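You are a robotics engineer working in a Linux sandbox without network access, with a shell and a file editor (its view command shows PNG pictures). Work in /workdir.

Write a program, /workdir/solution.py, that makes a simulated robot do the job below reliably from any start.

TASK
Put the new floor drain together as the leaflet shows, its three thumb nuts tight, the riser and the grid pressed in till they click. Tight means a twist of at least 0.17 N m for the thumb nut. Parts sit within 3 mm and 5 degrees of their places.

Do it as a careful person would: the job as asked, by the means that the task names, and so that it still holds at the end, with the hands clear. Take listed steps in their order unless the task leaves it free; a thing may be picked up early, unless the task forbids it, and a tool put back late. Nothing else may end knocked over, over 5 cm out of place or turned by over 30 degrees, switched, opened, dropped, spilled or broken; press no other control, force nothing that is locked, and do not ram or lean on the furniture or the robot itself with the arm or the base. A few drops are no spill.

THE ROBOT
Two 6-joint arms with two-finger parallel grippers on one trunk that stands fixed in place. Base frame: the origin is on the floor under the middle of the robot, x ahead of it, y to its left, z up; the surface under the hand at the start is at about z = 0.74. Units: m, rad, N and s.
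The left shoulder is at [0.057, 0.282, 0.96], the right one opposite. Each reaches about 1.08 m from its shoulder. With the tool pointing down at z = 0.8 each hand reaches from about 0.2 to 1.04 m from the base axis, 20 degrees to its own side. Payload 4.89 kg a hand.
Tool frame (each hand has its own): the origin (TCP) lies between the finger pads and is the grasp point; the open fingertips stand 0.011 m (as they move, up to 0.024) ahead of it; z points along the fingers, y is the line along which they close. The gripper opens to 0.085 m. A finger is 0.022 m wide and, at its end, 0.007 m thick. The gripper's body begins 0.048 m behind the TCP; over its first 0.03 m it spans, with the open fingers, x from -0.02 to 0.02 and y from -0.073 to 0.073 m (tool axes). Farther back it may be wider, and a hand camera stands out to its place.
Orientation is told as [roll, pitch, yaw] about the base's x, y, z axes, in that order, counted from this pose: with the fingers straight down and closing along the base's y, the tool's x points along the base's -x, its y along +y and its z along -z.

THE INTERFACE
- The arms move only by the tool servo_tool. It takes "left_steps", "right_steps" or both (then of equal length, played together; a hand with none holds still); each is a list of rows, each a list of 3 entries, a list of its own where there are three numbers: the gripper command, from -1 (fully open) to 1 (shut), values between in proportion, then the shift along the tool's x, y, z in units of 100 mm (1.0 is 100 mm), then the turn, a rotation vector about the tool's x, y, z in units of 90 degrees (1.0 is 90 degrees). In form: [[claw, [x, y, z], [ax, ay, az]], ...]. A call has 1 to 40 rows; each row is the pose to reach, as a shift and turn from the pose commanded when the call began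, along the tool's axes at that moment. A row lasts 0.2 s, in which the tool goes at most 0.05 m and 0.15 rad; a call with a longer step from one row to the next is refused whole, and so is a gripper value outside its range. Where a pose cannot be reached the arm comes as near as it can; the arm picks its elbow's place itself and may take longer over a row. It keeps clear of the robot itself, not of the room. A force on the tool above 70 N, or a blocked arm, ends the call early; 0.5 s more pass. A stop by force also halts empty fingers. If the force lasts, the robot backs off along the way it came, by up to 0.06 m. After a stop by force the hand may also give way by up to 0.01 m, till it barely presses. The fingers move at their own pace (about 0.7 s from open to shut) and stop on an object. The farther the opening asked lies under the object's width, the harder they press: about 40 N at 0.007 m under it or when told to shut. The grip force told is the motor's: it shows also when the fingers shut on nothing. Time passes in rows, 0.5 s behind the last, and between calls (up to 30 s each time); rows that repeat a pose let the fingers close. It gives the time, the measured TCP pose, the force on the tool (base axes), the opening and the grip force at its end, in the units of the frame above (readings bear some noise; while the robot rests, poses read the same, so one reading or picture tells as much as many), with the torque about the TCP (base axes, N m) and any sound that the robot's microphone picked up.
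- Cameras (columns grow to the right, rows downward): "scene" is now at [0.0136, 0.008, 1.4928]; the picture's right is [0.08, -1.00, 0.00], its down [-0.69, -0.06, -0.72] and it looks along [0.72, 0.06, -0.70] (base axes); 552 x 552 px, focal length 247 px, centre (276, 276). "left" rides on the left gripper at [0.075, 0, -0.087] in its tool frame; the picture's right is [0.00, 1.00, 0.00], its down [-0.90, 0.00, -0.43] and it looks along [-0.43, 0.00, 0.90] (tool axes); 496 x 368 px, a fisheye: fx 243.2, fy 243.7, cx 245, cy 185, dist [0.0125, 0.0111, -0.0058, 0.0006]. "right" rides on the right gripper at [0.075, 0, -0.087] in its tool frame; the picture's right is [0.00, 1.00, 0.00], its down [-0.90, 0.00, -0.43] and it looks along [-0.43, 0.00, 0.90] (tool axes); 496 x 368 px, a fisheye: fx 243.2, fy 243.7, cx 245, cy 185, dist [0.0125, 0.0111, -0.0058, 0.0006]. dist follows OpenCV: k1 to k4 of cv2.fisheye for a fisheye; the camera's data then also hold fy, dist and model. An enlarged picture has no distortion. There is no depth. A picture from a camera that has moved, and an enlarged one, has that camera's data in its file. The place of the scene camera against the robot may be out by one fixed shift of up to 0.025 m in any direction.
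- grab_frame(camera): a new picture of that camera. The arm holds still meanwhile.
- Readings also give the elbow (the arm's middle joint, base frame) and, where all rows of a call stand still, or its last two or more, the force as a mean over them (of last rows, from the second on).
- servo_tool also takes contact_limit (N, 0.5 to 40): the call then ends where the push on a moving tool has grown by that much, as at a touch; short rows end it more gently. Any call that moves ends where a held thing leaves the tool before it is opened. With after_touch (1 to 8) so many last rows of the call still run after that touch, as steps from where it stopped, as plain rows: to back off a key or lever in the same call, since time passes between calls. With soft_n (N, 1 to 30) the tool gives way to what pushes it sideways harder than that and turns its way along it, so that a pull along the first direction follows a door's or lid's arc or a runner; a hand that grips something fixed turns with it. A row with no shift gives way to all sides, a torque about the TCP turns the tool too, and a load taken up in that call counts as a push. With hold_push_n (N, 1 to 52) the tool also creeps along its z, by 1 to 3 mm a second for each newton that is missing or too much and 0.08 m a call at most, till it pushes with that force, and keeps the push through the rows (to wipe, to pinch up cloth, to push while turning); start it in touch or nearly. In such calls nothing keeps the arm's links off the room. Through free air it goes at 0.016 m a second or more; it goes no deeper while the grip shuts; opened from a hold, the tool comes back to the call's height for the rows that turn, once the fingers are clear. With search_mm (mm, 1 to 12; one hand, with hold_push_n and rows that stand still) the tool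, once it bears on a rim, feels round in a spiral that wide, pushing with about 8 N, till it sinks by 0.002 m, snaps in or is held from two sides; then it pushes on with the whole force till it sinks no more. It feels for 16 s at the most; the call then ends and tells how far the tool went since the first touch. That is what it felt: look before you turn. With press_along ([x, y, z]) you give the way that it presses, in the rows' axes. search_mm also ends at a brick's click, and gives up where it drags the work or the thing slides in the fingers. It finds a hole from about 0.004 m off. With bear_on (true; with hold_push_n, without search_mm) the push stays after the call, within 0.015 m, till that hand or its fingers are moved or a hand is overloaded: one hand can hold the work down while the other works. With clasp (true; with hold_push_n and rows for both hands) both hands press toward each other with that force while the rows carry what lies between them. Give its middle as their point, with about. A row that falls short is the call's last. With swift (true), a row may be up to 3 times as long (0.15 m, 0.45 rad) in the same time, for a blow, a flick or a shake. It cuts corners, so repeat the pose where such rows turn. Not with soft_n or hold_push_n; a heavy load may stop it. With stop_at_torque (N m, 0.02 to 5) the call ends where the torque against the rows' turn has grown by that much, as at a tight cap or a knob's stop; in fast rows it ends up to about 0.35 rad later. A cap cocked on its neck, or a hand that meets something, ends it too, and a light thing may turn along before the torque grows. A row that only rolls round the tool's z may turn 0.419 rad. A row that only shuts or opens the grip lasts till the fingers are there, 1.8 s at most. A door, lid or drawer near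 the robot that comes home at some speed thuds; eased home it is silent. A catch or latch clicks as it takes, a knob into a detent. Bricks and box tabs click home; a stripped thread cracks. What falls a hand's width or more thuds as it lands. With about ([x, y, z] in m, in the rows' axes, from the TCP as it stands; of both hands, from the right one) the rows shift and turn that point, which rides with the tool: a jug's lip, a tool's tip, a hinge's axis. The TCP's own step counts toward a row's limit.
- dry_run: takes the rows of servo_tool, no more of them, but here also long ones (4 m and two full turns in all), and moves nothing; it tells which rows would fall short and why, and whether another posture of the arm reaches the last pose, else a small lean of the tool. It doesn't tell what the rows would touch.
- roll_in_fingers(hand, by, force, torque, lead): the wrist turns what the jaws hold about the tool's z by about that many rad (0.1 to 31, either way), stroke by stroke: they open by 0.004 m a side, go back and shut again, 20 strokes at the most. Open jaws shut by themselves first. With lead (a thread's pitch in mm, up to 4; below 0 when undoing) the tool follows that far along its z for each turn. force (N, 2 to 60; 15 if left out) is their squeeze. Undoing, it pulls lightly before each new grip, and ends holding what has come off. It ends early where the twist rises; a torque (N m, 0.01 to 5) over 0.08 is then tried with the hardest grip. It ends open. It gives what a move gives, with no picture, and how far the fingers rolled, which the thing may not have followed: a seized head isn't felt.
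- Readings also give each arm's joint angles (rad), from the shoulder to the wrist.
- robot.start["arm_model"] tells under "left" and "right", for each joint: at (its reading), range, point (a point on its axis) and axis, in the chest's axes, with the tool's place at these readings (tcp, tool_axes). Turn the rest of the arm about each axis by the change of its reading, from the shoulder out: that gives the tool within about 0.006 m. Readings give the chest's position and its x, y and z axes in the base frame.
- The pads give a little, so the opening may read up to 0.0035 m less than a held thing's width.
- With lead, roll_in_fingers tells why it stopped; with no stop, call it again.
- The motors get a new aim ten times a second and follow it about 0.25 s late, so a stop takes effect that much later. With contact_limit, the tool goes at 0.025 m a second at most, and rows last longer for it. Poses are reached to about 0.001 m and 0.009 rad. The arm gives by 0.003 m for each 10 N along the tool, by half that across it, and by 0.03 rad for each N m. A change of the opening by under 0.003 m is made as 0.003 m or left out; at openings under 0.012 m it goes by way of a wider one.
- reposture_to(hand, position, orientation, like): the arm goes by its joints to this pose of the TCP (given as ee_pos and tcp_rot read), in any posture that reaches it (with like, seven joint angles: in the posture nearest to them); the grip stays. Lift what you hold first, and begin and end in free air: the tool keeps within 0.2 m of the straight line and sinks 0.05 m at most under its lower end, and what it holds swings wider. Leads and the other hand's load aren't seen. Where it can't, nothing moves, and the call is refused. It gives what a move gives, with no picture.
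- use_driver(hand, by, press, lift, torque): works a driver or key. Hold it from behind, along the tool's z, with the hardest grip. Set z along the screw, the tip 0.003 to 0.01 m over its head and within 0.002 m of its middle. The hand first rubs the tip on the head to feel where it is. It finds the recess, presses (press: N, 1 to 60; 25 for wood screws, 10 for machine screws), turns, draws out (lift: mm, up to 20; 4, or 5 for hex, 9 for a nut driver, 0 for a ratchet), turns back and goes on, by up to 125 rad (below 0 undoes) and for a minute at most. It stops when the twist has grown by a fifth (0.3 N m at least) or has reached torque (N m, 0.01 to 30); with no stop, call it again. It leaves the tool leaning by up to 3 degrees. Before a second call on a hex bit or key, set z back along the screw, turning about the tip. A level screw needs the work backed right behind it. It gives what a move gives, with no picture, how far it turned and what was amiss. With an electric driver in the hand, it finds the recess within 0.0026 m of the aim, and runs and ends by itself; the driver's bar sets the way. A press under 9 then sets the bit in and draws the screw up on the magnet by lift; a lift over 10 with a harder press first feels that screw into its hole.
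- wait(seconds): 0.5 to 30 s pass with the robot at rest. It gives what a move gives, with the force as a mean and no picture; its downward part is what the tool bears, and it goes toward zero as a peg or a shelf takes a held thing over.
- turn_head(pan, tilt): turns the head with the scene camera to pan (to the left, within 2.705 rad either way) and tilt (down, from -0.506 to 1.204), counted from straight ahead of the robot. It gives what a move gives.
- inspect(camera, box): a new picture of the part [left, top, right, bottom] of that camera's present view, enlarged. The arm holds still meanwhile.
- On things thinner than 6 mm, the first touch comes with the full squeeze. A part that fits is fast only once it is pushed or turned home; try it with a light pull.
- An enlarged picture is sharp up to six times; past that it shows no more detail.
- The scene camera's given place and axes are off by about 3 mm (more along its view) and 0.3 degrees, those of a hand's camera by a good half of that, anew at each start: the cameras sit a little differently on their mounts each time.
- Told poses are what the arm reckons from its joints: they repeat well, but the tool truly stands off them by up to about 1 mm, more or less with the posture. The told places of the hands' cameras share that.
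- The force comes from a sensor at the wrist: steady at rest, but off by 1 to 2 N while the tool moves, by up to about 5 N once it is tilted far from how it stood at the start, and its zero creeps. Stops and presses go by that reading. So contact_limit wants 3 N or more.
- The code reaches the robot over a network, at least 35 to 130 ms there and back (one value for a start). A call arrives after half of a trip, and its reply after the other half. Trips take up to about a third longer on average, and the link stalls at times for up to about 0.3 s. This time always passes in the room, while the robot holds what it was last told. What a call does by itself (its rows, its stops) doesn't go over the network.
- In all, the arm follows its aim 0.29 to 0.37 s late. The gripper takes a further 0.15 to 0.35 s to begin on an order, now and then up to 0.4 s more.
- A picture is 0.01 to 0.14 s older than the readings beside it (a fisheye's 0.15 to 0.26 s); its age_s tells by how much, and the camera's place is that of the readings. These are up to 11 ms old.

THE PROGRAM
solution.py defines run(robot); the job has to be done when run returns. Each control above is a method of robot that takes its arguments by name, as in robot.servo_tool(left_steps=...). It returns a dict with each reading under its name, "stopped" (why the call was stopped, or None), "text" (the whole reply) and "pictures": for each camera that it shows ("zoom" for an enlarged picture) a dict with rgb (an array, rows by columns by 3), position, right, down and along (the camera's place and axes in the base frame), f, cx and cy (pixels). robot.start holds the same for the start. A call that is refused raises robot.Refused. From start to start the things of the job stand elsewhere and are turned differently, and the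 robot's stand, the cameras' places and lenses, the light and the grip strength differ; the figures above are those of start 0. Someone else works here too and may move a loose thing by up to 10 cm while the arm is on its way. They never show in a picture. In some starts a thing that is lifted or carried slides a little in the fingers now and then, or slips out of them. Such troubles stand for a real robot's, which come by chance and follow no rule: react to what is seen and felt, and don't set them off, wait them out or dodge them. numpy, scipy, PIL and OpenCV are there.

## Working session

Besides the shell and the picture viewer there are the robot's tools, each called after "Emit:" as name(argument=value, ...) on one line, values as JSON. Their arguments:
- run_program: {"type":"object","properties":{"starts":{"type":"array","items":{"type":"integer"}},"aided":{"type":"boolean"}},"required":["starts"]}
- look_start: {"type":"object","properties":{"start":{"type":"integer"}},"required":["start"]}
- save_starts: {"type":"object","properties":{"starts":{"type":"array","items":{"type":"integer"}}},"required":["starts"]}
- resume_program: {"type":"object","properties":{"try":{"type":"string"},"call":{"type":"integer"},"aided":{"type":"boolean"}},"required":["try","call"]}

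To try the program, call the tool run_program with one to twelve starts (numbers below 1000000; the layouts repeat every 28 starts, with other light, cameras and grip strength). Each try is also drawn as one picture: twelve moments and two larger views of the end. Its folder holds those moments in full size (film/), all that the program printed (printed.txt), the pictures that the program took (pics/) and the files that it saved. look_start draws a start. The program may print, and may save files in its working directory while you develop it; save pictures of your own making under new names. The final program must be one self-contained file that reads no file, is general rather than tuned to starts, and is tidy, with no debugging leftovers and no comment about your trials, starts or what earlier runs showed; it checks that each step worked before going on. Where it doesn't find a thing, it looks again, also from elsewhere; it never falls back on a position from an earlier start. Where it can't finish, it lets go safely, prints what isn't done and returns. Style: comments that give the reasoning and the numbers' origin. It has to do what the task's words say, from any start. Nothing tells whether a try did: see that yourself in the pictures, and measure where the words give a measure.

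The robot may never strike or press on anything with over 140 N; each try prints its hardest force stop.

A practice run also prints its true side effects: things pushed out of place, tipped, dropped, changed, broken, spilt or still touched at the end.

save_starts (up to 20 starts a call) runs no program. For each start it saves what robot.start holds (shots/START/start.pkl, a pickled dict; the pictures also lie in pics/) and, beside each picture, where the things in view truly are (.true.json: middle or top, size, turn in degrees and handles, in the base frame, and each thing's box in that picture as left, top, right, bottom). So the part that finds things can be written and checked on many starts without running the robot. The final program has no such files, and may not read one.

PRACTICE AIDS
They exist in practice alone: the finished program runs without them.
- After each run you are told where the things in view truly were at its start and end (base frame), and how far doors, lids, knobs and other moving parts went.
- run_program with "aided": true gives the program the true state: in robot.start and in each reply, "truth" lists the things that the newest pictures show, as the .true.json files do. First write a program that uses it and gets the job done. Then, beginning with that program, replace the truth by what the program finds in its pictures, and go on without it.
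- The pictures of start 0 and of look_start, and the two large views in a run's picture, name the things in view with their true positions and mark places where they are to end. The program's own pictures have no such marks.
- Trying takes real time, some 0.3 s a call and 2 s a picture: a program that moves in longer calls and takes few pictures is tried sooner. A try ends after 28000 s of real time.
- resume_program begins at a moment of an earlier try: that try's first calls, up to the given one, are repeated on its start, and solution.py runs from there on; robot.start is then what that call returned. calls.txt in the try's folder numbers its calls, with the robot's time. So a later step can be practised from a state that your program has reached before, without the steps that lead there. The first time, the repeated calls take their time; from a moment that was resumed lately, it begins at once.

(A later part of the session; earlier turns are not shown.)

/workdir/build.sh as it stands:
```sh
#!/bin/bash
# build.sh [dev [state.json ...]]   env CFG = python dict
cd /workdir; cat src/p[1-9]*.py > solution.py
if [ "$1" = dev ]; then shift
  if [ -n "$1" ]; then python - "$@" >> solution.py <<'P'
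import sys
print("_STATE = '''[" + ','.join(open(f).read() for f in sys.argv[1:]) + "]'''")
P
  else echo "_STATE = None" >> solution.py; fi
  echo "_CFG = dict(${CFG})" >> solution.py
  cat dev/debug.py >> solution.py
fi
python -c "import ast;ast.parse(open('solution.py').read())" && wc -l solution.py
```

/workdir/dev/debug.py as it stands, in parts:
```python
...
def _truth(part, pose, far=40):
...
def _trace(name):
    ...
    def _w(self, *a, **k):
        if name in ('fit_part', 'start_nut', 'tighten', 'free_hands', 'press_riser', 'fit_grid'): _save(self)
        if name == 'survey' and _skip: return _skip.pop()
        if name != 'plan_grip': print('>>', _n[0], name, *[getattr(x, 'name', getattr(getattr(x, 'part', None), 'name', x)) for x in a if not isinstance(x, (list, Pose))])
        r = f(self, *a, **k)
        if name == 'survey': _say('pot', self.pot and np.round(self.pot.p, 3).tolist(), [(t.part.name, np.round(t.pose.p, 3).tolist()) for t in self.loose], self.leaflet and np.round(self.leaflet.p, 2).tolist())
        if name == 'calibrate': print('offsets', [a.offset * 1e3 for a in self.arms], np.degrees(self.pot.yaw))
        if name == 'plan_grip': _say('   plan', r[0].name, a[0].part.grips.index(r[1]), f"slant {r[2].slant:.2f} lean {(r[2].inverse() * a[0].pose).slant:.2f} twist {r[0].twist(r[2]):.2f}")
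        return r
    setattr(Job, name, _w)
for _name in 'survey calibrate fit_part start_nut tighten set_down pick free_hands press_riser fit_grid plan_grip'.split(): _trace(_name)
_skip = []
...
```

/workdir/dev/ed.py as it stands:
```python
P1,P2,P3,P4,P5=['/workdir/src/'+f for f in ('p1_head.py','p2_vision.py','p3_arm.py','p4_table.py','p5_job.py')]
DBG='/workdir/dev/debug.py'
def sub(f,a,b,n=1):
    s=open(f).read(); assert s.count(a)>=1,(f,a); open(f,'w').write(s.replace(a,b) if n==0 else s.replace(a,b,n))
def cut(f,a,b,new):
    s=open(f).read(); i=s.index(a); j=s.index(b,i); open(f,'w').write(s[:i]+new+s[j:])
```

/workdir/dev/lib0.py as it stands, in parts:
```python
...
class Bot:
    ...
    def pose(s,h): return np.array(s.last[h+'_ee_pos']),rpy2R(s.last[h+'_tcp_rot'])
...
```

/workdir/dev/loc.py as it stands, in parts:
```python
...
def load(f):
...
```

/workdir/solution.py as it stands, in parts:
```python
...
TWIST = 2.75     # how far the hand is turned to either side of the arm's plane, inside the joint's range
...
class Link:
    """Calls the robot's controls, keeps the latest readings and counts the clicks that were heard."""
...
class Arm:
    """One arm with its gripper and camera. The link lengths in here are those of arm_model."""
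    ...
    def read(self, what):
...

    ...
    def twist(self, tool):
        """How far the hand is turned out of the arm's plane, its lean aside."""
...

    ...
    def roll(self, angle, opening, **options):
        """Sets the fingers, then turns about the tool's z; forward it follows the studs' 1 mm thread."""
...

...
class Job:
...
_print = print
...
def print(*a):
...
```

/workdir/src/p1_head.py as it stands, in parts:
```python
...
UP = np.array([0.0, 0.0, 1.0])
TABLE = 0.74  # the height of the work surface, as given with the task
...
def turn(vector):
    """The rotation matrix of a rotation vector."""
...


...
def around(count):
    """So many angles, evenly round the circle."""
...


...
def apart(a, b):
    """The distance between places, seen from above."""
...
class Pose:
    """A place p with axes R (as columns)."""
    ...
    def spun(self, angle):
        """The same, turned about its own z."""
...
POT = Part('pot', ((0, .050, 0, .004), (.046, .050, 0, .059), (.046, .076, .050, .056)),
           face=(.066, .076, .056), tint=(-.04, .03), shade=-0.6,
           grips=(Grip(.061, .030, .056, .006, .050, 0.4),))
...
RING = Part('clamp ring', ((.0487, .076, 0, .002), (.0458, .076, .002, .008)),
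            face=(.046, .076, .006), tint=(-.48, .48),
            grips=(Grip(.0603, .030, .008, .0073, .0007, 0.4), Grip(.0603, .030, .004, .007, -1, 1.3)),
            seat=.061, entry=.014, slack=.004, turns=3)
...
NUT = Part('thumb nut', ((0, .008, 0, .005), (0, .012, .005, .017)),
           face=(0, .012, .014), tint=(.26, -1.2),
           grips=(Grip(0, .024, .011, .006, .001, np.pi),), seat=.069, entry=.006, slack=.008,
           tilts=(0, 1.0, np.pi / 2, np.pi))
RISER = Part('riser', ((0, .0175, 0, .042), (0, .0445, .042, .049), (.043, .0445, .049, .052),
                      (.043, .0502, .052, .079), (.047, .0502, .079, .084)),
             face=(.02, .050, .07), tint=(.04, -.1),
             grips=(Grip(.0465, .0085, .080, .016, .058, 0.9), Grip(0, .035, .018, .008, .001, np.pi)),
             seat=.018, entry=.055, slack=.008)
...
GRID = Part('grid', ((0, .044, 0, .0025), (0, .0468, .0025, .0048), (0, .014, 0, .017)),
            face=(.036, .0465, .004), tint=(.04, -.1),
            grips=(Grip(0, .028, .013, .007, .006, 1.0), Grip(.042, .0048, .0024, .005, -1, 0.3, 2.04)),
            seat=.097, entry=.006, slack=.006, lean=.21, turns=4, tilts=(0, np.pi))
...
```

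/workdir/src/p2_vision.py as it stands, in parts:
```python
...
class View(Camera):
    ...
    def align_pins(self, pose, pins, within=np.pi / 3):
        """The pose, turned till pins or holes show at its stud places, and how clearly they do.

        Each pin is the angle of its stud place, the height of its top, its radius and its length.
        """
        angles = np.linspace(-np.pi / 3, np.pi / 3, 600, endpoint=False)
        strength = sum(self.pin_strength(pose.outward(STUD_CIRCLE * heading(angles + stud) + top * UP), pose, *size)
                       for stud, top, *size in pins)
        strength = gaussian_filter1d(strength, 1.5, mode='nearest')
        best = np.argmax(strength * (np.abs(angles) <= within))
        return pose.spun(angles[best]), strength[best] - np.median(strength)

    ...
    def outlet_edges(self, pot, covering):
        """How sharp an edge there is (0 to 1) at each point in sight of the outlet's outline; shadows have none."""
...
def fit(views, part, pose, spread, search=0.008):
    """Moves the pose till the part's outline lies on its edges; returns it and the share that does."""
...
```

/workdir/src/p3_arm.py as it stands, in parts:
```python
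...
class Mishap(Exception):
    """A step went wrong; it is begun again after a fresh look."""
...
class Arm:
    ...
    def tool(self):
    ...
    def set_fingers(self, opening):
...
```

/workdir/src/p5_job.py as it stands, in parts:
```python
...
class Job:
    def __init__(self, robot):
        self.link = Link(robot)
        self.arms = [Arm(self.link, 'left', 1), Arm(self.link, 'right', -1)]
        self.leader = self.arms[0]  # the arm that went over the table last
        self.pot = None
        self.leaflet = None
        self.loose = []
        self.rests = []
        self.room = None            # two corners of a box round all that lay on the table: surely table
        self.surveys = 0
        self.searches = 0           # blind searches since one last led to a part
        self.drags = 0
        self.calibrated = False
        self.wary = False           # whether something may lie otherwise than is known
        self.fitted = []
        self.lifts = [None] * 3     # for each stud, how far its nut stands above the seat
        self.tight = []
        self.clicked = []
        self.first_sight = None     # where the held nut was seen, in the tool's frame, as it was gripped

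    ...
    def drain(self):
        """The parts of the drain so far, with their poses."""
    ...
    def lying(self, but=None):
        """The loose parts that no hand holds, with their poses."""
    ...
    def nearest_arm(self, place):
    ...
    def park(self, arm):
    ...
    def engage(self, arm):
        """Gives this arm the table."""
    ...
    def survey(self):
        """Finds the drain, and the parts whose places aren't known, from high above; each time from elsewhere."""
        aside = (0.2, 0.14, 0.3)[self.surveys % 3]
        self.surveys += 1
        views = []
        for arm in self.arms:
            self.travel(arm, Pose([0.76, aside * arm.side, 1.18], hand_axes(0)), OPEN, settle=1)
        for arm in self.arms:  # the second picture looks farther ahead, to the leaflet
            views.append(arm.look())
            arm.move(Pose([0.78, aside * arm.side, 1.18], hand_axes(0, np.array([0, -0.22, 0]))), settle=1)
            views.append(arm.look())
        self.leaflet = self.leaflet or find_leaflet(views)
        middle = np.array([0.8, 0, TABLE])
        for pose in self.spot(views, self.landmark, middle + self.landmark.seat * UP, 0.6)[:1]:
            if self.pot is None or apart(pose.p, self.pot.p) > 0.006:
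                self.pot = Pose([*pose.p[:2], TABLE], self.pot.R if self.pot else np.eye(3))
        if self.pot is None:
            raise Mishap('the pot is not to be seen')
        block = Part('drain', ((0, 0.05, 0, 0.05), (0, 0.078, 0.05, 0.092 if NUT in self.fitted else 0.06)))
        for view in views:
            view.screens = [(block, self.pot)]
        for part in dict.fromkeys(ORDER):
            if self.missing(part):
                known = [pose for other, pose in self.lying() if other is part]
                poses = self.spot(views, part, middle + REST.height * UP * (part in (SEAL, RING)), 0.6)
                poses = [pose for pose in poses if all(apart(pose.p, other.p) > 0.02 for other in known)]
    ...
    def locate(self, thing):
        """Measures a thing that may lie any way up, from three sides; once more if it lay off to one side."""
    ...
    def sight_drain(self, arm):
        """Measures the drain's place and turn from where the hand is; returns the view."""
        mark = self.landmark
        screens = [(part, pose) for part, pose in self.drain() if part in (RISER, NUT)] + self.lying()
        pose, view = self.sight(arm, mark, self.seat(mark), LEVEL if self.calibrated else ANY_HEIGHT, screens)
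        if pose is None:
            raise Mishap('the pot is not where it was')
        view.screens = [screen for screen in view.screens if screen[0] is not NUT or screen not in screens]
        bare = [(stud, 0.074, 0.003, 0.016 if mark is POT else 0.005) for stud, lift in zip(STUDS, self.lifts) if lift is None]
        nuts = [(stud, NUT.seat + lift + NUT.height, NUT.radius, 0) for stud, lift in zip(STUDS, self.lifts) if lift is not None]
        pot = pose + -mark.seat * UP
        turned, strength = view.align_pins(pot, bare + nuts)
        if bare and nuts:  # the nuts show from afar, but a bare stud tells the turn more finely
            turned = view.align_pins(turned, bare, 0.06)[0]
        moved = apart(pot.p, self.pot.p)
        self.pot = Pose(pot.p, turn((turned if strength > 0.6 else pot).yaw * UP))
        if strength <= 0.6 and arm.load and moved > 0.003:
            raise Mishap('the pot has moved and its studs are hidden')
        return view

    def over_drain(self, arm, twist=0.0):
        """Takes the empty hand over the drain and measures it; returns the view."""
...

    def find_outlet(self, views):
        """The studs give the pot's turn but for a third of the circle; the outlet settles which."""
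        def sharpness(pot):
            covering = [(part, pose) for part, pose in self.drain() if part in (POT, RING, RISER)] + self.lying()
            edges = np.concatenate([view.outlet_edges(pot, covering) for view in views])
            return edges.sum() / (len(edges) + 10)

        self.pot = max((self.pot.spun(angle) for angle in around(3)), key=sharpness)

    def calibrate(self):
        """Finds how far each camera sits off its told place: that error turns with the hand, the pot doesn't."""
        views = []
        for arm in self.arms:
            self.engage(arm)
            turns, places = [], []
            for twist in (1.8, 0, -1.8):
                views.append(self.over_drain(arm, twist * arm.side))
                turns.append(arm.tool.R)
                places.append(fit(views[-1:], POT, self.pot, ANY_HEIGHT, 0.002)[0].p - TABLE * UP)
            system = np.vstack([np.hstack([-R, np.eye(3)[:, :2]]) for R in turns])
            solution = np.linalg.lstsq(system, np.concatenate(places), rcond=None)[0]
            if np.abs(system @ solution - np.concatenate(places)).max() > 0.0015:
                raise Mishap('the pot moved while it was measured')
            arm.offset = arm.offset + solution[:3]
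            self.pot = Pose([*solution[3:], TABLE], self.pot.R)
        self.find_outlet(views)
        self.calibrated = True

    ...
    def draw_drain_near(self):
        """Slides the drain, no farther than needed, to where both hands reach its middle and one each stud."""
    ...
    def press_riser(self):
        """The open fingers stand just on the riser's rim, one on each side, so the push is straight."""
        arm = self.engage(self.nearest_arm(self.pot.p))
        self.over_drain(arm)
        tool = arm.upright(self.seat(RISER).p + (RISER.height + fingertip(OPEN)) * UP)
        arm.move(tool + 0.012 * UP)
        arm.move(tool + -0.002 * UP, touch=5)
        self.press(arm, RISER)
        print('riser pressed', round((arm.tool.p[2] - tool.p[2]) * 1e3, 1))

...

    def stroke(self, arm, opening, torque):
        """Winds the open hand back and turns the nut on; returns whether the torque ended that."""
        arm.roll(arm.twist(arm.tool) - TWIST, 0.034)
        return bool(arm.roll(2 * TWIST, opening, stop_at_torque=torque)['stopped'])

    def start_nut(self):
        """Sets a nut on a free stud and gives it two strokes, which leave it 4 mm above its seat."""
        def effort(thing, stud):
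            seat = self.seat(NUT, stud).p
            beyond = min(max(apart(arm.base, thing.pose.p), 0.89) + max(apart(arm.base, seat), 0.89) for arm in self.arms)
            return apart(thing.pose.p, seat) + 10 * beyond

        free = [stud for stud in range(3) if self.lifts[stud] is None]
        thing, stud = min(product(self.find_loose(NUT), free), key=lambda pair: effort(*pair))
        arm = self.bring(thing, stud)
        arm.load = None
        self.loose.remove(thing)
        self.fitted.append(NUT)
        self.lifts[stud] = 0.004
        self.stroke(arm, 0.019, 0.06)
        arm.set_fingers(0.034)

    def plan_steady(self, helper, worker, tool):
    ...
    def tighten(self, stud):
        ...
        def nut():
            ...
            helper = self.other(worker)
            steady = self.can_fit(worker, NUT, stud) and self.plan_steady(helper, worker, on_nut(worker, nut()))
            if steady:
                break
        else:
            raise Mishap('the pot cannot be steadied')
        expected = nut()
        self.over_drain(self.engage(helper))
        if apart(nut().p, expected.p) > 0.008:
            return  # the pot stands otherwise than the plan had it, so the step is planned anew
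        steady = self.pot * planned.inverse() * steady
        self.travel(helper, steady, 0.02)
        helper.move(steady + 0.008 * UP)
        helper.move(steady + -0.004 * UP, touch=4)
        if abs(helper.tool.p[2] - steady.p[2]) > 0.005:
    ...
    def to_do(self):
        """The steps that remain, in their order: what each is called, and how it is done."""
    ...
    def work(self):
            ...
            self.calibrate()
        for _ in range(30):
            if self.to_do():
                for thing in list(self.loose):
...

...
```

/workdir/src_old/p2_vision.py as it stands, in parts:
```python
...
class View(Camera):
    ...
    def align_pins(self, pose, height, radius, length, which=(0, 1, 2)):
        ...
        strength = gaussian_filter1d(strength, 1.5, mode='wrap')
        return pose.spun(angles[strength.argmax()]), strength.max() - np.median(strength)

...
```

```bash
cd /workdir; n=$(grep -n ">> 128 start_nut" runs/026_start35/log.txt | cut -d: -f1); W=190 ./lg 026_start35 $((n-17)) $((n-1)); n=$(grep -n "turned=-21.0" runs/026_start34/log.txt | cut -d: -f1); W=190 ./lg 026_start34 $((n-25)) $((n-8)); grep -h "roll<stroke<start_nut.*stop_at" runs/026*/log.txt | sed 's/.*F=/F=/; s/{.*}//' | cut -c1-70 | paste - - - | sed 's/w=[0-9.]* //g'
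```

```text
 fit thumb nut q=0.72 p=[0.7669,0.0074,0.8445] moved(tool)=[ 0. 0.3 -0. ] tilt=0.3 err [-0.1 -0.7 0. ] tilt 1 yaw -52.0
## 205.5 slide [-0.3 -0. 0. ] 0.72
 fit clamp ring q=0.81 p=[0.802,-0.0813,0.8008] moved(tool)=[ 0.3 -0.2 0.5] tilt=0.0 err [ 1. -1.3 -0.2] tilt 0 yaw -83.0
 pins yaw=7.2 turned=0.2 k=1.88
120 r travel<lower<bring p=[0.8259,-0.0221,0.8744] r=[0,0,2.92] F=[-0.4,-0.3,-0.2] Mz=-0.02 w=0.0234 g=36.1 
121 r lower<bring<start_nut p=[0.827,-0.0232,0.8494] r=[0,0,2.92] F=[0.5,0.1,0.1] Mz=-0.01 w=0.0234 g=36.3 
122 r lower<bring<start_nut p=[0.8271,-0.0218,0.8431] r=[0,0,2.92] F=[-0.3,-0.2,0.9] Mz=-0.02 w=0.0234 g=35.6 {'cl': 4} STOP touch 
## 209.7 gap 5.4
123 r roll<catch_thread<lower p=[0.8272,-0.0226,0.8423] r=[0,0,-2.43] F=[0.4,0.1,0.1] Mz=0.0 w=0.0234 g=22.0 {'stop_at_torque': 0.06} 
124 r catch_thread<lower<bring p=[0.8269,-0.0224,0.8456] r=[0,0,-2.43] F=[0.1,-0.4,-3.0] Mz=-0.02 w=0.0231 g=22.1 
## 216.7 pull 3.1
125 r catch_thread<lower<bring p=[0.8276,-0.0225,0.8426] r=[0,0,-2.43] F=[0.9,0.2,-0.4] Mz=0.0 w=0.0231 g=22.0 
126 r roll<stroke<start_nut p=[0.8276,-0.0224,0.8427] r=[0,0,3.07] F=[0.1,0.1,-0.4] Mz=-0.02 w=0.0343 g=0.1 
127 r roll<stroke<start_nut p=[0.8276,-0.0225,0.8416] r=[0,0,-2.43] F=[0.5,-0.3,-0.1] Mz=0.01 w=0.0241 g=17.5 {'stop_at_torque': 0.06} 
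128 r set_fingers<start_nut<work p=[0.8276,-0.0225,0.8416] r=[0,0,-2.43] F=[0.7,-0.4,0] Mz=-0.01 w=0.0339 g=0.0 
121 l carry<_dropcarry<line_up p=[0.7763,0.1474,0.924] r=[0,0,2.38] F=[-0.2,-0.3,-0.3] Mz=0.02 w=0.0233 g=42.7 
 fit thumb nut q=0.72 p=[0.7759,0.1473,0.8951] moved(tool)=[-0.5 0.3 -0. ] tilt=0.3 err [-0.1 0.3 -0.4] tilt 1 yaw -26.0
## 215.2 slide [-0.4 -0.1 0. ] 0.72
 fit clamp ring q=0.97 p=[0.8049,0.0906,0.8007] moved(tool)=[-0.5 -0.9 0.5] tilt=0.0 err [-0.1 0.6 -0.3] tilt 0 yaw -154.0
 pins yaw=176.2 turned=0.0 k=2.19
124 l travel<lower<bring p=[0.7766,0.1483,0.8747] r=[0,0,2.38] F=[0.2,-0.4,0.4] Mz=0.02 w=0.0233 g=42.4 
125 l lower<bring<start_nut p=[0.7765,0.1483,0.8489] r=[0,0,2.37] F=[-0.1,-0.6,0] Mz=0.03 w=0.0233 g=42.6 
126 l lower<bring<start_nut p=[0.7769,0.1481,0.8428] r=[0,0,2.37] F=[-0.4,-1.0,1.3] Mz=0.01 w=0.0233 g=43.3 {'cl': 4} STOP touch 
## 219.4 gap 5.2
127 l roll<catch_thread<lower p=[0.7767,0.1477,0.8423] r=[0,0,-0.07] F=[-1.4,0.3,1.8] Mz=0.02 w=0.0233 g=26.5 {'stop_at_torque': 0.06} STOP the torque grew by the amount asked; the commanded
128 l catch_thread<lower<bring p=[0.7767,0.1479,0.8448] r=[0.01,0,-0.05] F=[-0.2,-0.8,-3.4] Mz=0.01 w=0.0233 g=26.3 
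## 224.0 pull 3.4
129 l catch_thread<lower<bring p=[0.7769,0.1479,0.8437] r=[0,0,-0.06] F=[0.1,0.1,-1.0] Mz=0.03 w=0.0233 g=26.4 
130 l roll<stroke<start_nut p=[0.777,0.1479,0.8438] r=[0,0,2.56] F=[0.2,-0.5,0.5] Mz=0.02 w=0.0344 g=0.0 
131 l roll<stroke<start_nut p=[0.7769,0.1474,0.843] r=[0,0,-2.94] F=[0.6,0,0.5] Mz=0.03 w=0.0233 g=25.1 {'stop_at_torque': 0.06} 
132 l set_fingers<start_nut<work p=[0.777,0.1474,0.843] r=[0,0,-2.94] F=[0,-0.3,0.4] Mz=0.01 w=0.0344 g=0.0 
F=[-0.6, 0.1, 0.2] Mz=0.08 g=15.2  STOP stopped in row 9 (lef	F=[-0.4, 0.2, 0.2] Mz=0.06 g=18.8   	F=[0.2, 0.1, 0.3] Mz=0.03 g=18.9   
F=[-0.4, -0.6, -1.0] Mz=0.02 g=20.0   	F=[0.6, -0.9, -0.6] Mz=0.02 g=20.0   	F=[-0.4, 0.3, -0.9] Mz=0.02 g=20.6   
F=[-0.5, -0.6, 0.1] Mz=0.02 g=18.5   	F=[-1.4, 0.2, -0.1] Mz=0.04 g=18.0   	F=[-1.1, 0.2, 0.5] Mz=0.04 g=18.0   
F=[-0.4, 0.1, -1.0] Mz=0.02 g=18.7   	F=[-0.1, 0.0, 0.4] Mz=-0.02 g=17.2  STOP stopped in row 12 (l	F=[-0.2, -1.1, -0.5] Mz=0.03 g=15.0   
F=[0.5, -0.3, 0.5] Mz=0.01 g=13.1   	F=[-0.5, -1.1, 0.3] Mz=0.01 g=13.2   	F=[0.9, 0.2, 0.1] Mz=0.05 g=16.5  STOP stopped in row 11 (rig
F=[0.9, 0.3, -0.5] Mz=0.05 g=20.2   	F=[1.1, 0.2, 0.2] Mz=0.0 g=20.7   	F=[0.4, -0.2, -0.5] Mz=0.04 g=20.8   
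F=[0.6, 0.0, 0.5] Mz=0.03 g=25.1   	F=[-0.2, 0.1, 0.3] Mz=0.04 g=27.4   	F=[0.2, 0.1, 0.4] Mz=0.02 g=24.7   
F=[0.5, -0.3, -0.1] Mz=0.01 g=17.5   	F=[1.0, 0.1, 0.3] Mz=0.0 g=17.4   	F=[-0.3, -0.5, -0.3] Mz=0.02 g=17.6   
F=[0.8, -0.8, 0.6] Mz=0.02 g=18.2   	F=[0.1, 0.6, 0.0] Mz=0.03 g=18.5   	F=[-0.7, 1.2, 0.9] Mz=0.02 g=17.7   
F=[0.6, 0.6, 0.6] Mz=0.0 g=15.8   	F=[-0.4, 0.6, -0.2] Mz=0.01 g=15.4   	F=[-0.1, 0.5, -0.4] Mz=0.02 g=14.8   
F=[0.8, 0.0, -0.1] Mz=0.01 g=12.6   	F=[0.1, 0.6, 0.1] Mz=0.03 g=14.3   	F=[0.9, 0.3, 0.5] Mz=0.03 g=14.4   
F=[0.4, 1.5, 0.1] Mz=0.02 g=17.1   	F=[-0.3, 0.9, 0.8] Mz=0.01 g=17.6   	F=[0.1, 0.2, -0.1] Mz=0.0 g=18.0   
```

```bash
cd /workdir; sed -n 120,128p runs/026_start35/calls.txt; cat src/p[1-4]*.py > solution.py; cat >> solution.py <<'E'

def run(robot):
    robot.start['pictures'] = {h: robot.grab_frame(camera=h)['pictures'][h] for h in ('left', 'right')}
    robot.start.update({k: v for k, v in robot.wait(seconds=0.5).items() if k != 'pictures'})
    link = Link(robot); arm = Arm(link, 'right', -1)
    def show(tag):
        r = robot.grab_frame(camera='right')
        print(tag, [(t['name'][:9], t['centre'], t['yaw'], t['tilt']) for t in r['truth'] if 'pot' in t['name']], arm.read('ee_pos')[2], arm.read('wrist_force'), arm.read('wrist_torque'))
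    show('start')
    arm.roll(arm.twist(arm.tool) - TWIST, 0.034); show('back')
    arm.roll(2 * TWIST, 0.019, stop_at_torque=0.06); show('stroke')
    arm.roll(arm.twist(arm.tool) - TWIST, 0.034); show('back')
    arm.roll(2 * TWIST, 0.019, stop_at_torque=0.06); show('stroke')
E
```

```text
120 206.9 s servo_tool
121 208.4 s servo_tool
122 209.7 s servo_tool
123 215.2 s servo_tool
124 216.7 s servo_tool
125 217.6 s servo_tool
126 221.7 s servo_tool
127 227.8 s servo_tool
128 229.1 s servo_tool
```

Emit:
resume_program(try="026_start35", call=125, aided=true)

```text
start 35: the program ran to its end; ended at 239 s after 12 calls; force stops 0; side effects: drain nut2 is still touched; picture: runs/027_start35/film.png
truly, at the start (base frame, m): drain pot middle [0.833, -0.098, 0.777], turned -84.0 degrees; trap cup middle [0.674, -0.035, 0.762], turned 23.0 degrees; flange seal middle [0.874, -0.272, 0.754], turned -98.0 degrees; clamp ring middle [0.738, 0.269, 0.756], turned -88.0 degrees; hair sieve middle [0.934, 0.13, 0.754], turned 76.0 degrees; thumb nut middle [0.674, -0.24, 0.748], turned 48.0 degrees; thumb nut middle [0.723, 0.056, 0.748], turned -39.0 degrees; thumb nut middle [0.981, -0.076, 0.748], turned -121.0 degrees; drain riser middle [0.965, -0.429, 0.782], turned 137.0 degrees; drain grid middle [0.747, -0.479, 0.748], turned -14.0 degrees; ring rest middle [0.738, 0.269, 0.746], turned -88.0 degrees; seal rest middle [0.874, -0.272, 0.746], turned -98.0 degrees
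truly, at the end (base frame, m): drain pot middle [0.773, -0.046, 0.777], turned -136.0 degrees; trap cup middle [0.765, -0.038, 0.766], turned -44.0 degrees; clamp ring middle [0.765, -0.038, 0.805], turned -137.0 degrees; hair sieve middle [0.934, 0.13, 0.754], turned 76.0 degrees; thumb nut middle [0.674, -0.24, 0.748], turned 48.0 degrees; thumb nut middle [0.827, -0.022, 0.82], turned 88.0 degrees; thumb nut middle [0.981, -0.076, 0.748], turned -121.0 degrees; drain riser middle [0.965, -0.429, 0.782], turned 137.0 degrees; drain grid middle [0.747, -0.479, 0.748], turned -14.0 degrees; seal rest middle [0.874, -0.272, 0.746], turned -98.0 degrees; ring rest middle [0.738, 0.269, 0.746], turned -88.0 degrees; drain leaflet middle [1.201, -0.113, 0.873], turned -88.0 degrees
start [('drain pot', [0.779, -0.056, 0.778], -125.0, 0)] 0.8426 [ 0.9  0.4 -1. ] [-0.04  0.09  0.  ]
back [('drain pot', [0.779, -0.056, 0.777], -125.0, 0)] 0.8428 [0.2 0.1 0. ] [-0.01  0.05 -0.02]
stroke [('drain pot', [0.777, -0.055, 0.777], -127.0, 0)] 0.8421 [ 0.2  0.3 -0.2] [-0.04  0.02  0.01]
back [('drain pot', [0.777, -0.055, 0.777], -127.0, 0)] 0.8414 [ 0.2 -0.4  0.5] [ 0.07  0.04 -0.01]
stroke [('drain pot', [0.773, -0.046, 0.777], -136.0, 0)] 0.8408 [ 0.2 -0.1  0. ] [0.02 0.05 0.  ]
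```

```bash
cd /workdir; python - <<'E'
exec(open('/workdir/dev/ed.py').read())
cut(P5,"    def find_outlet(self, views):","    def calibrate(",'''    def find_outlet(self):
        """The studs give the pot's turn but for a third of the circle; the outlet settles which."""
        def sharpness(pot):
            covering = [(part, pose) for part, pose in self.drain() if part in (POT, RING, RISER)] + self.lying()
            edges = np.concatenate([view.outlet_edges(pot, covering) for view in views])
            return edges.sum() / (len(edges) + 10)

        arm = self.engage(self.nearest_arm(self.pot.p))
        self.outlet_known = True  # till the pot is seen to move
        views = [self.over_drain(arm, twist * arm.side) for twist in (-1.8, 0, 1.8)]
        self.pot = max((self.pot.spun(angle) for angle in around(3)), key=sharpness)

''')
sub(P5,"        views = []\n        for arm in self.arms:\n            self.engage(arm)\n            turns, places = [], []","        for arm in self.arms:\n            self.engage(arm)\n            turns, places = [], []")
sub(P5,"""                views.append(self.over_drain(arm, twist * arm.side))
                turns.append(arm.tool.R)
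                places.append(fit(views[-1:], POT""","""                view = self.over_drain(arm, twist * arm.side)
                turns.append(arm.tool.R)
                places.append(fit([view], POT""")
sub(P5,"        self.find_outlet(views)\n","")
sub(P5,"        arm = self.engage(self.nearest_arm(self.pot.p))\n        self.find_outlet([self.over_drain(arm, twist * arm.side) for twist in (-1.8, 0, 1.8)])\n","")
sub(P5,"        self.calibrated = False\n","        self.calibrated = False\n        self.outlet_known = False\n")
sub(P5,"""                self.pot = Pose([*pose.p[:2], TABLE], self.pot.R if self.pot else np.eye(3))
""","""                self.pot = Pose([*pose.p[:2], TABLE], self.pot.R if self.pot else np.eye(3))
                self.outlet_known = False
""")
sub(P5,"""        if strength <= 0.6 and arm.load and moved > 0.003:
            raise Mishap('the pot has moved and its studs are hidden')
""","""        if moved > (0.012 if strength > 0.6 else 0.003):
            self.outlet_known = False
            if arm.load and (strength <= 0.6 or arm.load.part in (NUT, GRID)):
                raise Mishap('the pot has moved, and may have turned')
""")
sub(P5,"        if apart(nut().p, expected.p) > 0.008:\n","        if apart(nut().p, expected.p) > 0.008 or not self.outlet_known:\n")
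sub(P5,"        self.stroke(arm, 0.019, 0.06)\n        arm.set_fingers(0.034)\n","""        arm.roll(arm.twist(arm.tool) - TWIST, 0.034)
        arm.roll(2 * TWIST, 0.019, stop_at_torque=0.06)
        arm.set_fingers(0.034)
        self.over_drain(arm)  # the light pot may have swung round the stud
""")
cut(P5,"    def stroke(self, arm, opening, torque):","    def start_nut(","")
cut(P5,"        for _ in range(30):\n            if self.to_do():","        for arm in self.arms:\n            self.park(arm)\n\n    def free_hands",'''        for _ in range(40):
            if self.to_do():
                for thing in list(self.loose):
                    if not thing.sure:
                        self.locate(thing)
                self.wary = False
                if self.outlet_known:
                    self.draw_drain_near()
                if self.outlet_known:
                    self.to_do()[0][1]()
                else:
                    self.find_outlet()
''')
sub(DBG,"'survey calibrate fit_part","'survey calibrate find_outlet fit_part")
sub(DBG,"        if name == 'calibrate': print(","        if name == 'find_outlet': print(f'outlet {np.degrees(self.pot.yaw):.0f}', _truth(POT, self.pot).split('yaw')[-1])\n        if name == 'calibrate': print(")
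E
grep -n "def sight_drain" -A24 src/p5_job.py
```

```text
242:    def sight_drain(self, arm):
243-        """Measures the drain's place and turn from where the hand is; returns the view."""
244-        mark = self.landmark
245-        screens = [(part, pose) for part, pose in self.drain() if part in (RISER, NUT)] + self.lying()
246-        pose, view = self.sight(arm, mark, self.seat(mark), LEVEL if self.calibrated else ANY_HEIGHT, screens)
247-        if pose is None:
248-            raise Mishap('the pot is not where it was')
249-        view.screens = [screen for screen in view.screens if screen[0] is not NUT or screen not in screens]
250-        bare = [(stud, 0.074, 0.003, 0.016 if mark is POT else 0.005) for stud, lift in zip(STUDS, self.lifts) if lift is None]
251-        nuts = [(stud, NUT.seat + lift + NUT.height, NUT.radius, 0) for stud, lift in zip(STUDS, self.lifts) if lift is not None]
252-        pot = pose + -mark.seat * UP
253-        turned, strength = view.align_pins(pot, bare + nuts)
254-        if bare and nuts:  # the nuts show from afar, but a bare stud tells the turn more finely
255-            turned = view.align_pins(turned, bare, 0.06)[0]
256-        moved = apart(pot.p, self.pot.p)
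257-        self.pot = Pose(pot.p, turn((turned if strength > 0.6 else pot).yaw * UP))
258-        if moved > (0.012 if strength > 0.6 else 0.003):
259-            self.outlet_known = False
260-            if arm.load and (strength <= 0.6 or arm.load.part in (NUT, GRID)):
261-                raise Mishap('the pot has moved, and may have turned')
262-        return view
263-
264-    def over_drain(self, arm, twist=0.0):
265-        """Takes the empty hand over the drain and measures it; returns the view."""
266-        self.hover(arm, self.pot.p, twist)
```

```bash
cd /workdir; python - <<'E'
exec(open('/workdir/dev/ed.py').read())
sub(P2,"        angles = np.linspace(-np.pi / 3, np.pi / 3, 600, endpoint=False)\n","        angles = np.arange(-within, within, 0.0035)\n")
sub(P2,"        best = np.argmax(strength * (np.abs(angles) <= within))\n        return pose.spun(angles[best]), strength[best] - np.median(strength)","        return pose.spun(angles[strength.argmax()]), strength.max() - np.median(strength)")
cut(P5,"        turned, strength = view.align_pins(pot, bare + nuts)","        return view\n",'''        moved = apart(pot.p, self.pot.p)
        self.outlet_known &= bool(moved < 0.012)
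        turned, strength = view.align_pins(pot, bare + nuts, np.pi / 3 if self.outlet_known else np.pi)
        if bare and nuts:  # the nuts show from afar, but a bare stud tells the turn more finely
            turned = view.align_pins(turned, bare, 0.06)[0]
        self.pot = Pose(pot.p, turn((turned if strength > 0.6 else pot).yaw * UP))
        if strength <= 0.6 and moved > 0.003:
            self.outlet_known = False
        if arm.load and arm.load.part in (RING, NUT, GRID) and not self.outlet_known:
            raise Mishap('the pot has moved, and may have turned')
''')
sub(P5,"""        self.outlet_known = True  # till the pot is seen to move
        views = [self.over_drain(arm, twist * arm.side) for twist in (-1.8, 0, 1.8)]
""","""        views = [self.over_drain(arm, -1.8 * arm.side)]
        self.outlet_known = True  # till the pot is seen to move
        views += [self.over_drain(arm, twist * arm.side) for twist in (0, 1.8)]
""")
E
grep -n "outlet_known" src/p5_job.py
```

```text
19:        self.outlet_known = False
177:                self.outlet_known = False
254:        self.outlet_known &= bool(moved < 0.012)
255:        turned, strength = view.align_pins(pot, bare + nuts, np.pi / 3 if self.outlet_known else np.pi)
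260:            self.outlet_known = False
261:        if arm.load and arm.load.part in (RING, NUT, GRID) and not self.outlet_known:
279:        self.outlet_known = True  # till the pot is seen to move
681:        if apart(nut().p, expected.p) > 0.008 or not self.outlet_known:
754:                if self.outlet_known:
756:                if self.outlet_known:
```

```bash
cd /workdir; python - <<'E'
exec(open('/workdir/dev/ed.py').read())
sub(P5,"if arm.load and arm.load.part in (RING, NUT, GRID) and not self.outlet_known:","if arm.load and not self.outlet_known and (strength <= 0.6 or arm.load.part in (NUT, GRID)):")
E
grep ">>" runs/026_start31/log.txt | grep "tighten\|riser" ; ls runs/026_start31/state*
```

```text
## 342.0 >> 182 tighten 0
## 422.0 >> 212 tighten 1
## 497.6 >> 240 tighten 2
## 567.6 >> 267 fit_part riser
## 567.6 >> 267 pick riser
## 628.1 >> 292 press_riser
runs/026_start31/state_022.json
runs/026_start31/state_049.json
runs/026_start31/state_072.json
runs/026_start31/state_097.json
runs/026_start31/state_118.json
runs/026_start31/state_143.json
runs/026_start31/state_182.json
runs/026_start31/state_212.json
runs/026_start31/state_240.json
runs/026_start31/state_267.json
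runs/026_start31/state_292.json
runs/026_start31/state_298.json
runs/026_start31/state_327.json
```

```bash
cd /workdir; python - <<'E'
import json
s=json.load(open('runs/026_start31/state_267.json')); s['tight']=[]; s['outlet_known']=True; json.dump(s,open('/tmp/st.json','w'))
E
CFG="until='tighten'" ./build.sh dev /tmp/st.json; cat >> solution.py <<'E'
def _slow(self, arm):
    arm.roll(arm.twist(arm.tool) - 1.0, 0.034)
    zero = arm.read('wrist_torque')[2]; out = []
    arm.set_fingers(0)
    for k in range(7):
        arm.roll(0.06, 0); out.append(round(float(arm.read('wrist_torque')[2] - zero), 2))
        if out[-1] > 0.3: break
    _print('slow', out)
    return 0.3
Job.turn_tight = _slow
E
```

```text
1877 solution.py
```

Emit:
resume_program(try="026_start31", call=267, aided=true)

```text
start 31: the program ran to its end; ended at 686 s after 70 calls; force stops 0; side effects: none; picture: runs/028_start31/film.png
truly, at the start (base frame, m): drain pot middle [0.817, -0.049, 0.777], turned -84.0 degrees; trap cup middle [0.665, -0.041, 0.762], turned -137.0 degrees; flange seal middle [0.848, -0.21, 0.754], turned -90.0 degrees; clamp ring middle [0.736, 0.313, 0.756], turned -73.0 degrees; hair sieve middle [0.863, 0.103, 0.754], turned -1.0 degrees; thumb nut middle [0.638, 0.092, 0.748], turned 70.0 degrees; thumb nut middle [0.875, 0.222, 0.748], turned -177.0 degrees; thumb nut middle [0.689, -0.158, 0.748], turned 54.0 degrees; drain riser middle [0.692, -0.262, 0.782], turned -30.0 degrees; drain grid middle [0.857, -0.46, 0.748], turned 173.0 degrees; ring rest middle [0.736, 0.313, 0.746], turned -73.0 degrees; seal rest middle [0.848, -0.21, 0.746], turned -90.0 degrees
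truly, at the end (base frame, m): drain pot middle [0.819, -0.051, 0.777], turned -89.0 degrees; trap cup middle [0.808, -0.051, 0.766], turned -85.0 degrees; clamp ring middle [0.808, -0.051, 0.805], turned -89.0 degrees; hair sieve middle [0.863, 0.103, 0.754], turned -1.0 degrees; thumb nut middle [0.839, 0.004, 0.817], turned 167.0 degrees; thumb nut middle [0.841, -0.106, 0.817], turned 160.0 degrees; thumb nut middle [0.744, -0.052, 0.817], turned -143.0 degrees; drain riser middle [0.692, -0.262, 0.782], turned -30.0 degrees; drain grid middle [0.857, -0.46, 0.748], turned 173.0 degrees; ring rest middle [0.736, 0.313, 0.746], turned -73.0 degrees; seal rest middle [0.848, -0.21, 0.746], turned -90.0 degrees
slow [0.19, 0.29, 0.33]
slow [0.24, 0.21, 0.2, 0.16, 0.11, 0.08, 0.18]
slow [0.25, 0.26, 0.28, 0.29, 0.3, 0.32]
685.6 The drain is put together.
```

```bash
cd /workdir; for s in 31 28 33; do grep "roll<turn_tight\|## .* torque" runs/026_start$s/log.txt | awk '/##/ {print " => " $4; next} {match($0,/r=\[[^]]*\]/); r=substr($0,RSTART,RLENGTH); n=split(r,a,", "); sub(/\]/,"",a[3]); match($0,/Mz=[-0-9.]*/); m=substr($0,RSTART+3,RLENGTH-3); match($0,/F=\[[^]]*\]/); f=substr($0,RSTART+2,RLENGTH-2); gsub(/ /,"",f); match($0,/ w=[0-9.]*/); w=substr($0,RSTART+3,RLENGTH-3); if (w<0.03) printf " %s:%s%s", a[3], m, (/STOP/?"S":"") (m>0.12?f:""); else printf " (%s)", m}'; done; grep "_slow" runs/028_start31/log.txt | sed 's/.*r=/r=/' | cut -c1-80
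```

```text
 (0.01) -3.08:0.03 (-0.02) -3.09:0.03 (-0.03) -3.08:0.02 (-0.01) -3.09:0.0 (-0.01) -1.16:-0.01S (-0.01) 1.53:0.17[1.2,-1.0,-0.3] 0.93:0.21[1.8,-0.2,1.0] 0.43:0.27[1.3,-1.0,0.4] => 0.28
 (0.0) -2.43:0.02 (-0.01) -2.43:0.02 (-0.01) -2.43:0.02 (-0.01) -2.44:0.05 (-0.01) 1.79:-0.11S 1.4:0.15[1.6,0.4,-0.5] 0.8:0.22[0.7,1.3,-0.7] 0.39:0.28[-0.7,0.5,0.7] => 0.29
 (-0.01) -2.53:0.01 (-0.01) -2.52:0.02 (-0.01) -2.53:0.02 (-0.02) -2.53:0.02 (-0.01) 1.18:-0.12S 0.81:0.18[0.0,-0.9,-0.7] 0.21:0.25[-1.0,-1.8,-0.3] => 0.26
 (0.01) -3.02:0.04 (0.03) -3.02:0.05 (0.0) -3.03:0.05 (0.02) -3.02:0.03 (0.02) -3.02:0.03 (0.01) 1.17:-0.07S 0.8:0.2[0.8,0.1,0.2] 0.2:0.24[1.0,0.0,0.9] -0.22:0.29[0.1,0.3,0.7] => 0.28
 (0.01) -2.94:0.05 (-0.01) -2.94:0.04 (0.03) -2.94:0.04 (0.05) -2.94:0.05 (0.02) -2.94:0.04 (0.02) -0.76:-0.09S (0.0) 1.87:0.18[1.2,0.9,1.6] 1.27:0.28[1.5,1.0,1.6] => 0.26
 (0.0) -2.3:0.02 (0.01) -2.31:0.03 (0.0) -2.31:0.02 (0.0) -2.31:0.03 (0.0) -1.37:-0.08S (0.01) 1.25:0.18[1.8,-0.2,0.5] 0.65:0.18[-0.6,1.0,0.6] 0.06:0.31[0.2,0.6,0.3] => 0.31
 (0.0) -3.0:0.01 (-0.01) -3.0:0.02 (-0.02) -3.0:0.02 (0.0) -3.0:0.03 (0.0) 0.59:-0.1S 0.25:0.21[1.8,-0.5,1.1] -0.33:0.26[2.0,-0.5,1.2] => 0.26
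 (0.0) -3.07:0.02 (0.0) -3.08:0.0 (-0.02) -3.08:0.0 (-0.02) -3.07:0.04 (-0.01) 0.99:-0.13S 0.62:0.17[2.2,-0.6,-0.2] 0.02:0.26[2.3,0.2,-0.2] => 0.27
 (0.03) -2.46:0.06 (0.01) -2.46:0.05 (0.02) -2.46:0.06 (0.02) -2.46:0.05 (0.02) 1.41:-0.09S 1.03:0.23[0.0,-1.6,-1.3] 0.45:0.31[-1.3,-2.0,-0.7] => 0.29
r=[0.0, 0.0, 0.66] F=[0.2, 0.0, -0.2] Mz=-0.01 w=0.0333 g=0.1   
r=[-0.0, 0.0, 0.66] F=[0.5, -0.6, 0.0] Mz=-0.01 w=0.0237 g=32.3   
r=[-0.0, 0.0, 0.61] F=[1.2, -1.3, 0.1] Mz=0.18 w=0.0231 g=31.8   
r=[-0.0, -0.0, 0.55] F=[1.2, -1.0, 0.1] Mz=0.28 w=0.0231 g=31.9   
r=[-0.0, -0.0, 0.49] F=[1.4, -1.3, -0.2] Mz=0.32 w=0.0237 g=32.2   
r=[0.0, -0.0, 1.32] F=[-0.2, -0.8, -0.2] Mz=0.0 w=0.0333 g=0.1   
r=[0.0, 0.0, 1.32] F=[-2.1, -0.7, -0.8] Mz=0.04 w=0.024 g=31.2   
r=[0.0, -0.0, 1.27] F=[-1.5, 0.7, 1.7] Mz=0.24 w=0.024 g=31.9   
r=[0.0, 0.0, 1.21] F=[-3.5, 0.0, 0.9] Mz=0.21 w=0.024 g=31.7   
r=[-0.0, 0.0, 1.15] F=[-2.6, 0.6, 0.1] Mz=0.2 w=0.024 g=31.5   
r=[0.0, 0.01, 1.09] F=[-2.9, 0.7, 0.1] Mz=0.16 w=0.024 g=31.7   
r=[0.0, 0.01, 1.03] F=[-2.9, 0.7, 0.3] Mz=0.11 w=0.0237 g=32.2   
r=[-0.0, 0.0, 0.96] F=[-2.5, 1.2, 0.4] Mz=0.08 w=0.0237 g=31.9   
r=[-0.0, 0.01, 0.9] F=[-2.2, 0.6, 0.1] Mz=0.18 w=0.0231 g=31.9   
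r=[0.0, -0.0, 1.23] F=[-0.4, -0.5, -0.2] Mz=0.0 w=0.0333 g=0.0   
r=[0.0, -0.0, 1.23] F=[0.0, -0.8, 0.0] Mz=0.02 w=0.0237 g=31.8   
r=[0.0, -0.0, 1.17] F=[-0.2, -1.6, 1.6] Mz=0.25 w=0.0237 g=31.7   
r=[0.0, -0.0, 1.11] F=[0.4, -1.7, 1.8] Mz=0.26 w=0.0237 g=31.0   
r=[0.0, 0.0, 1.05] F=[-1.9, -1.1, -0.3] Mz=0.28 w=0.0237 g=32.3   
r=[0.0, 0.0, 0.99] F=[-3.1, -1.7, 1.1] Mz=0.29 w=0.0237 g=31.9   
r=[0.0, 0.0, 0.93] F=[-1.4, -1.1, -0.7] Mz=0.3 w=0.0237 g=31.9   
r=[0.0, 0.0, 0.88] F=[-1.8, -1.2, -0.3] Mz=0.32 w=0.0237 g=31.8   
```

```bash
cd /workdir; grep -ho "HEARD.*" runs/02*/log.txt | sed 's/[0-9.]*//g' | sort | uniq -c | sort -rn | head -8 | cut -c1-150; python dev/plan.py 0 5; CFG="drop='trap cup,seal,clamp ring,thumb nut,riser,sieve,grid', low=0.15, times=1, again=False" ./build.sh dev
```

```text
     31 HEARD snap
      6 HEARD thud
0 [0.77 0.09] cup:l0 seal:r0 ring:l0 nut:l0 nut:l0 nut:l0 riser:r0 sieve:l0/0.1 grid:r0 0.4s
5 [0.85 0.02] cup:l0 seal:r0 ring:l0 nut:l0 nut:l0 nut:l0 riser:r0 sieve:l0 grid:l0 0.5s
1877 solution.py
```

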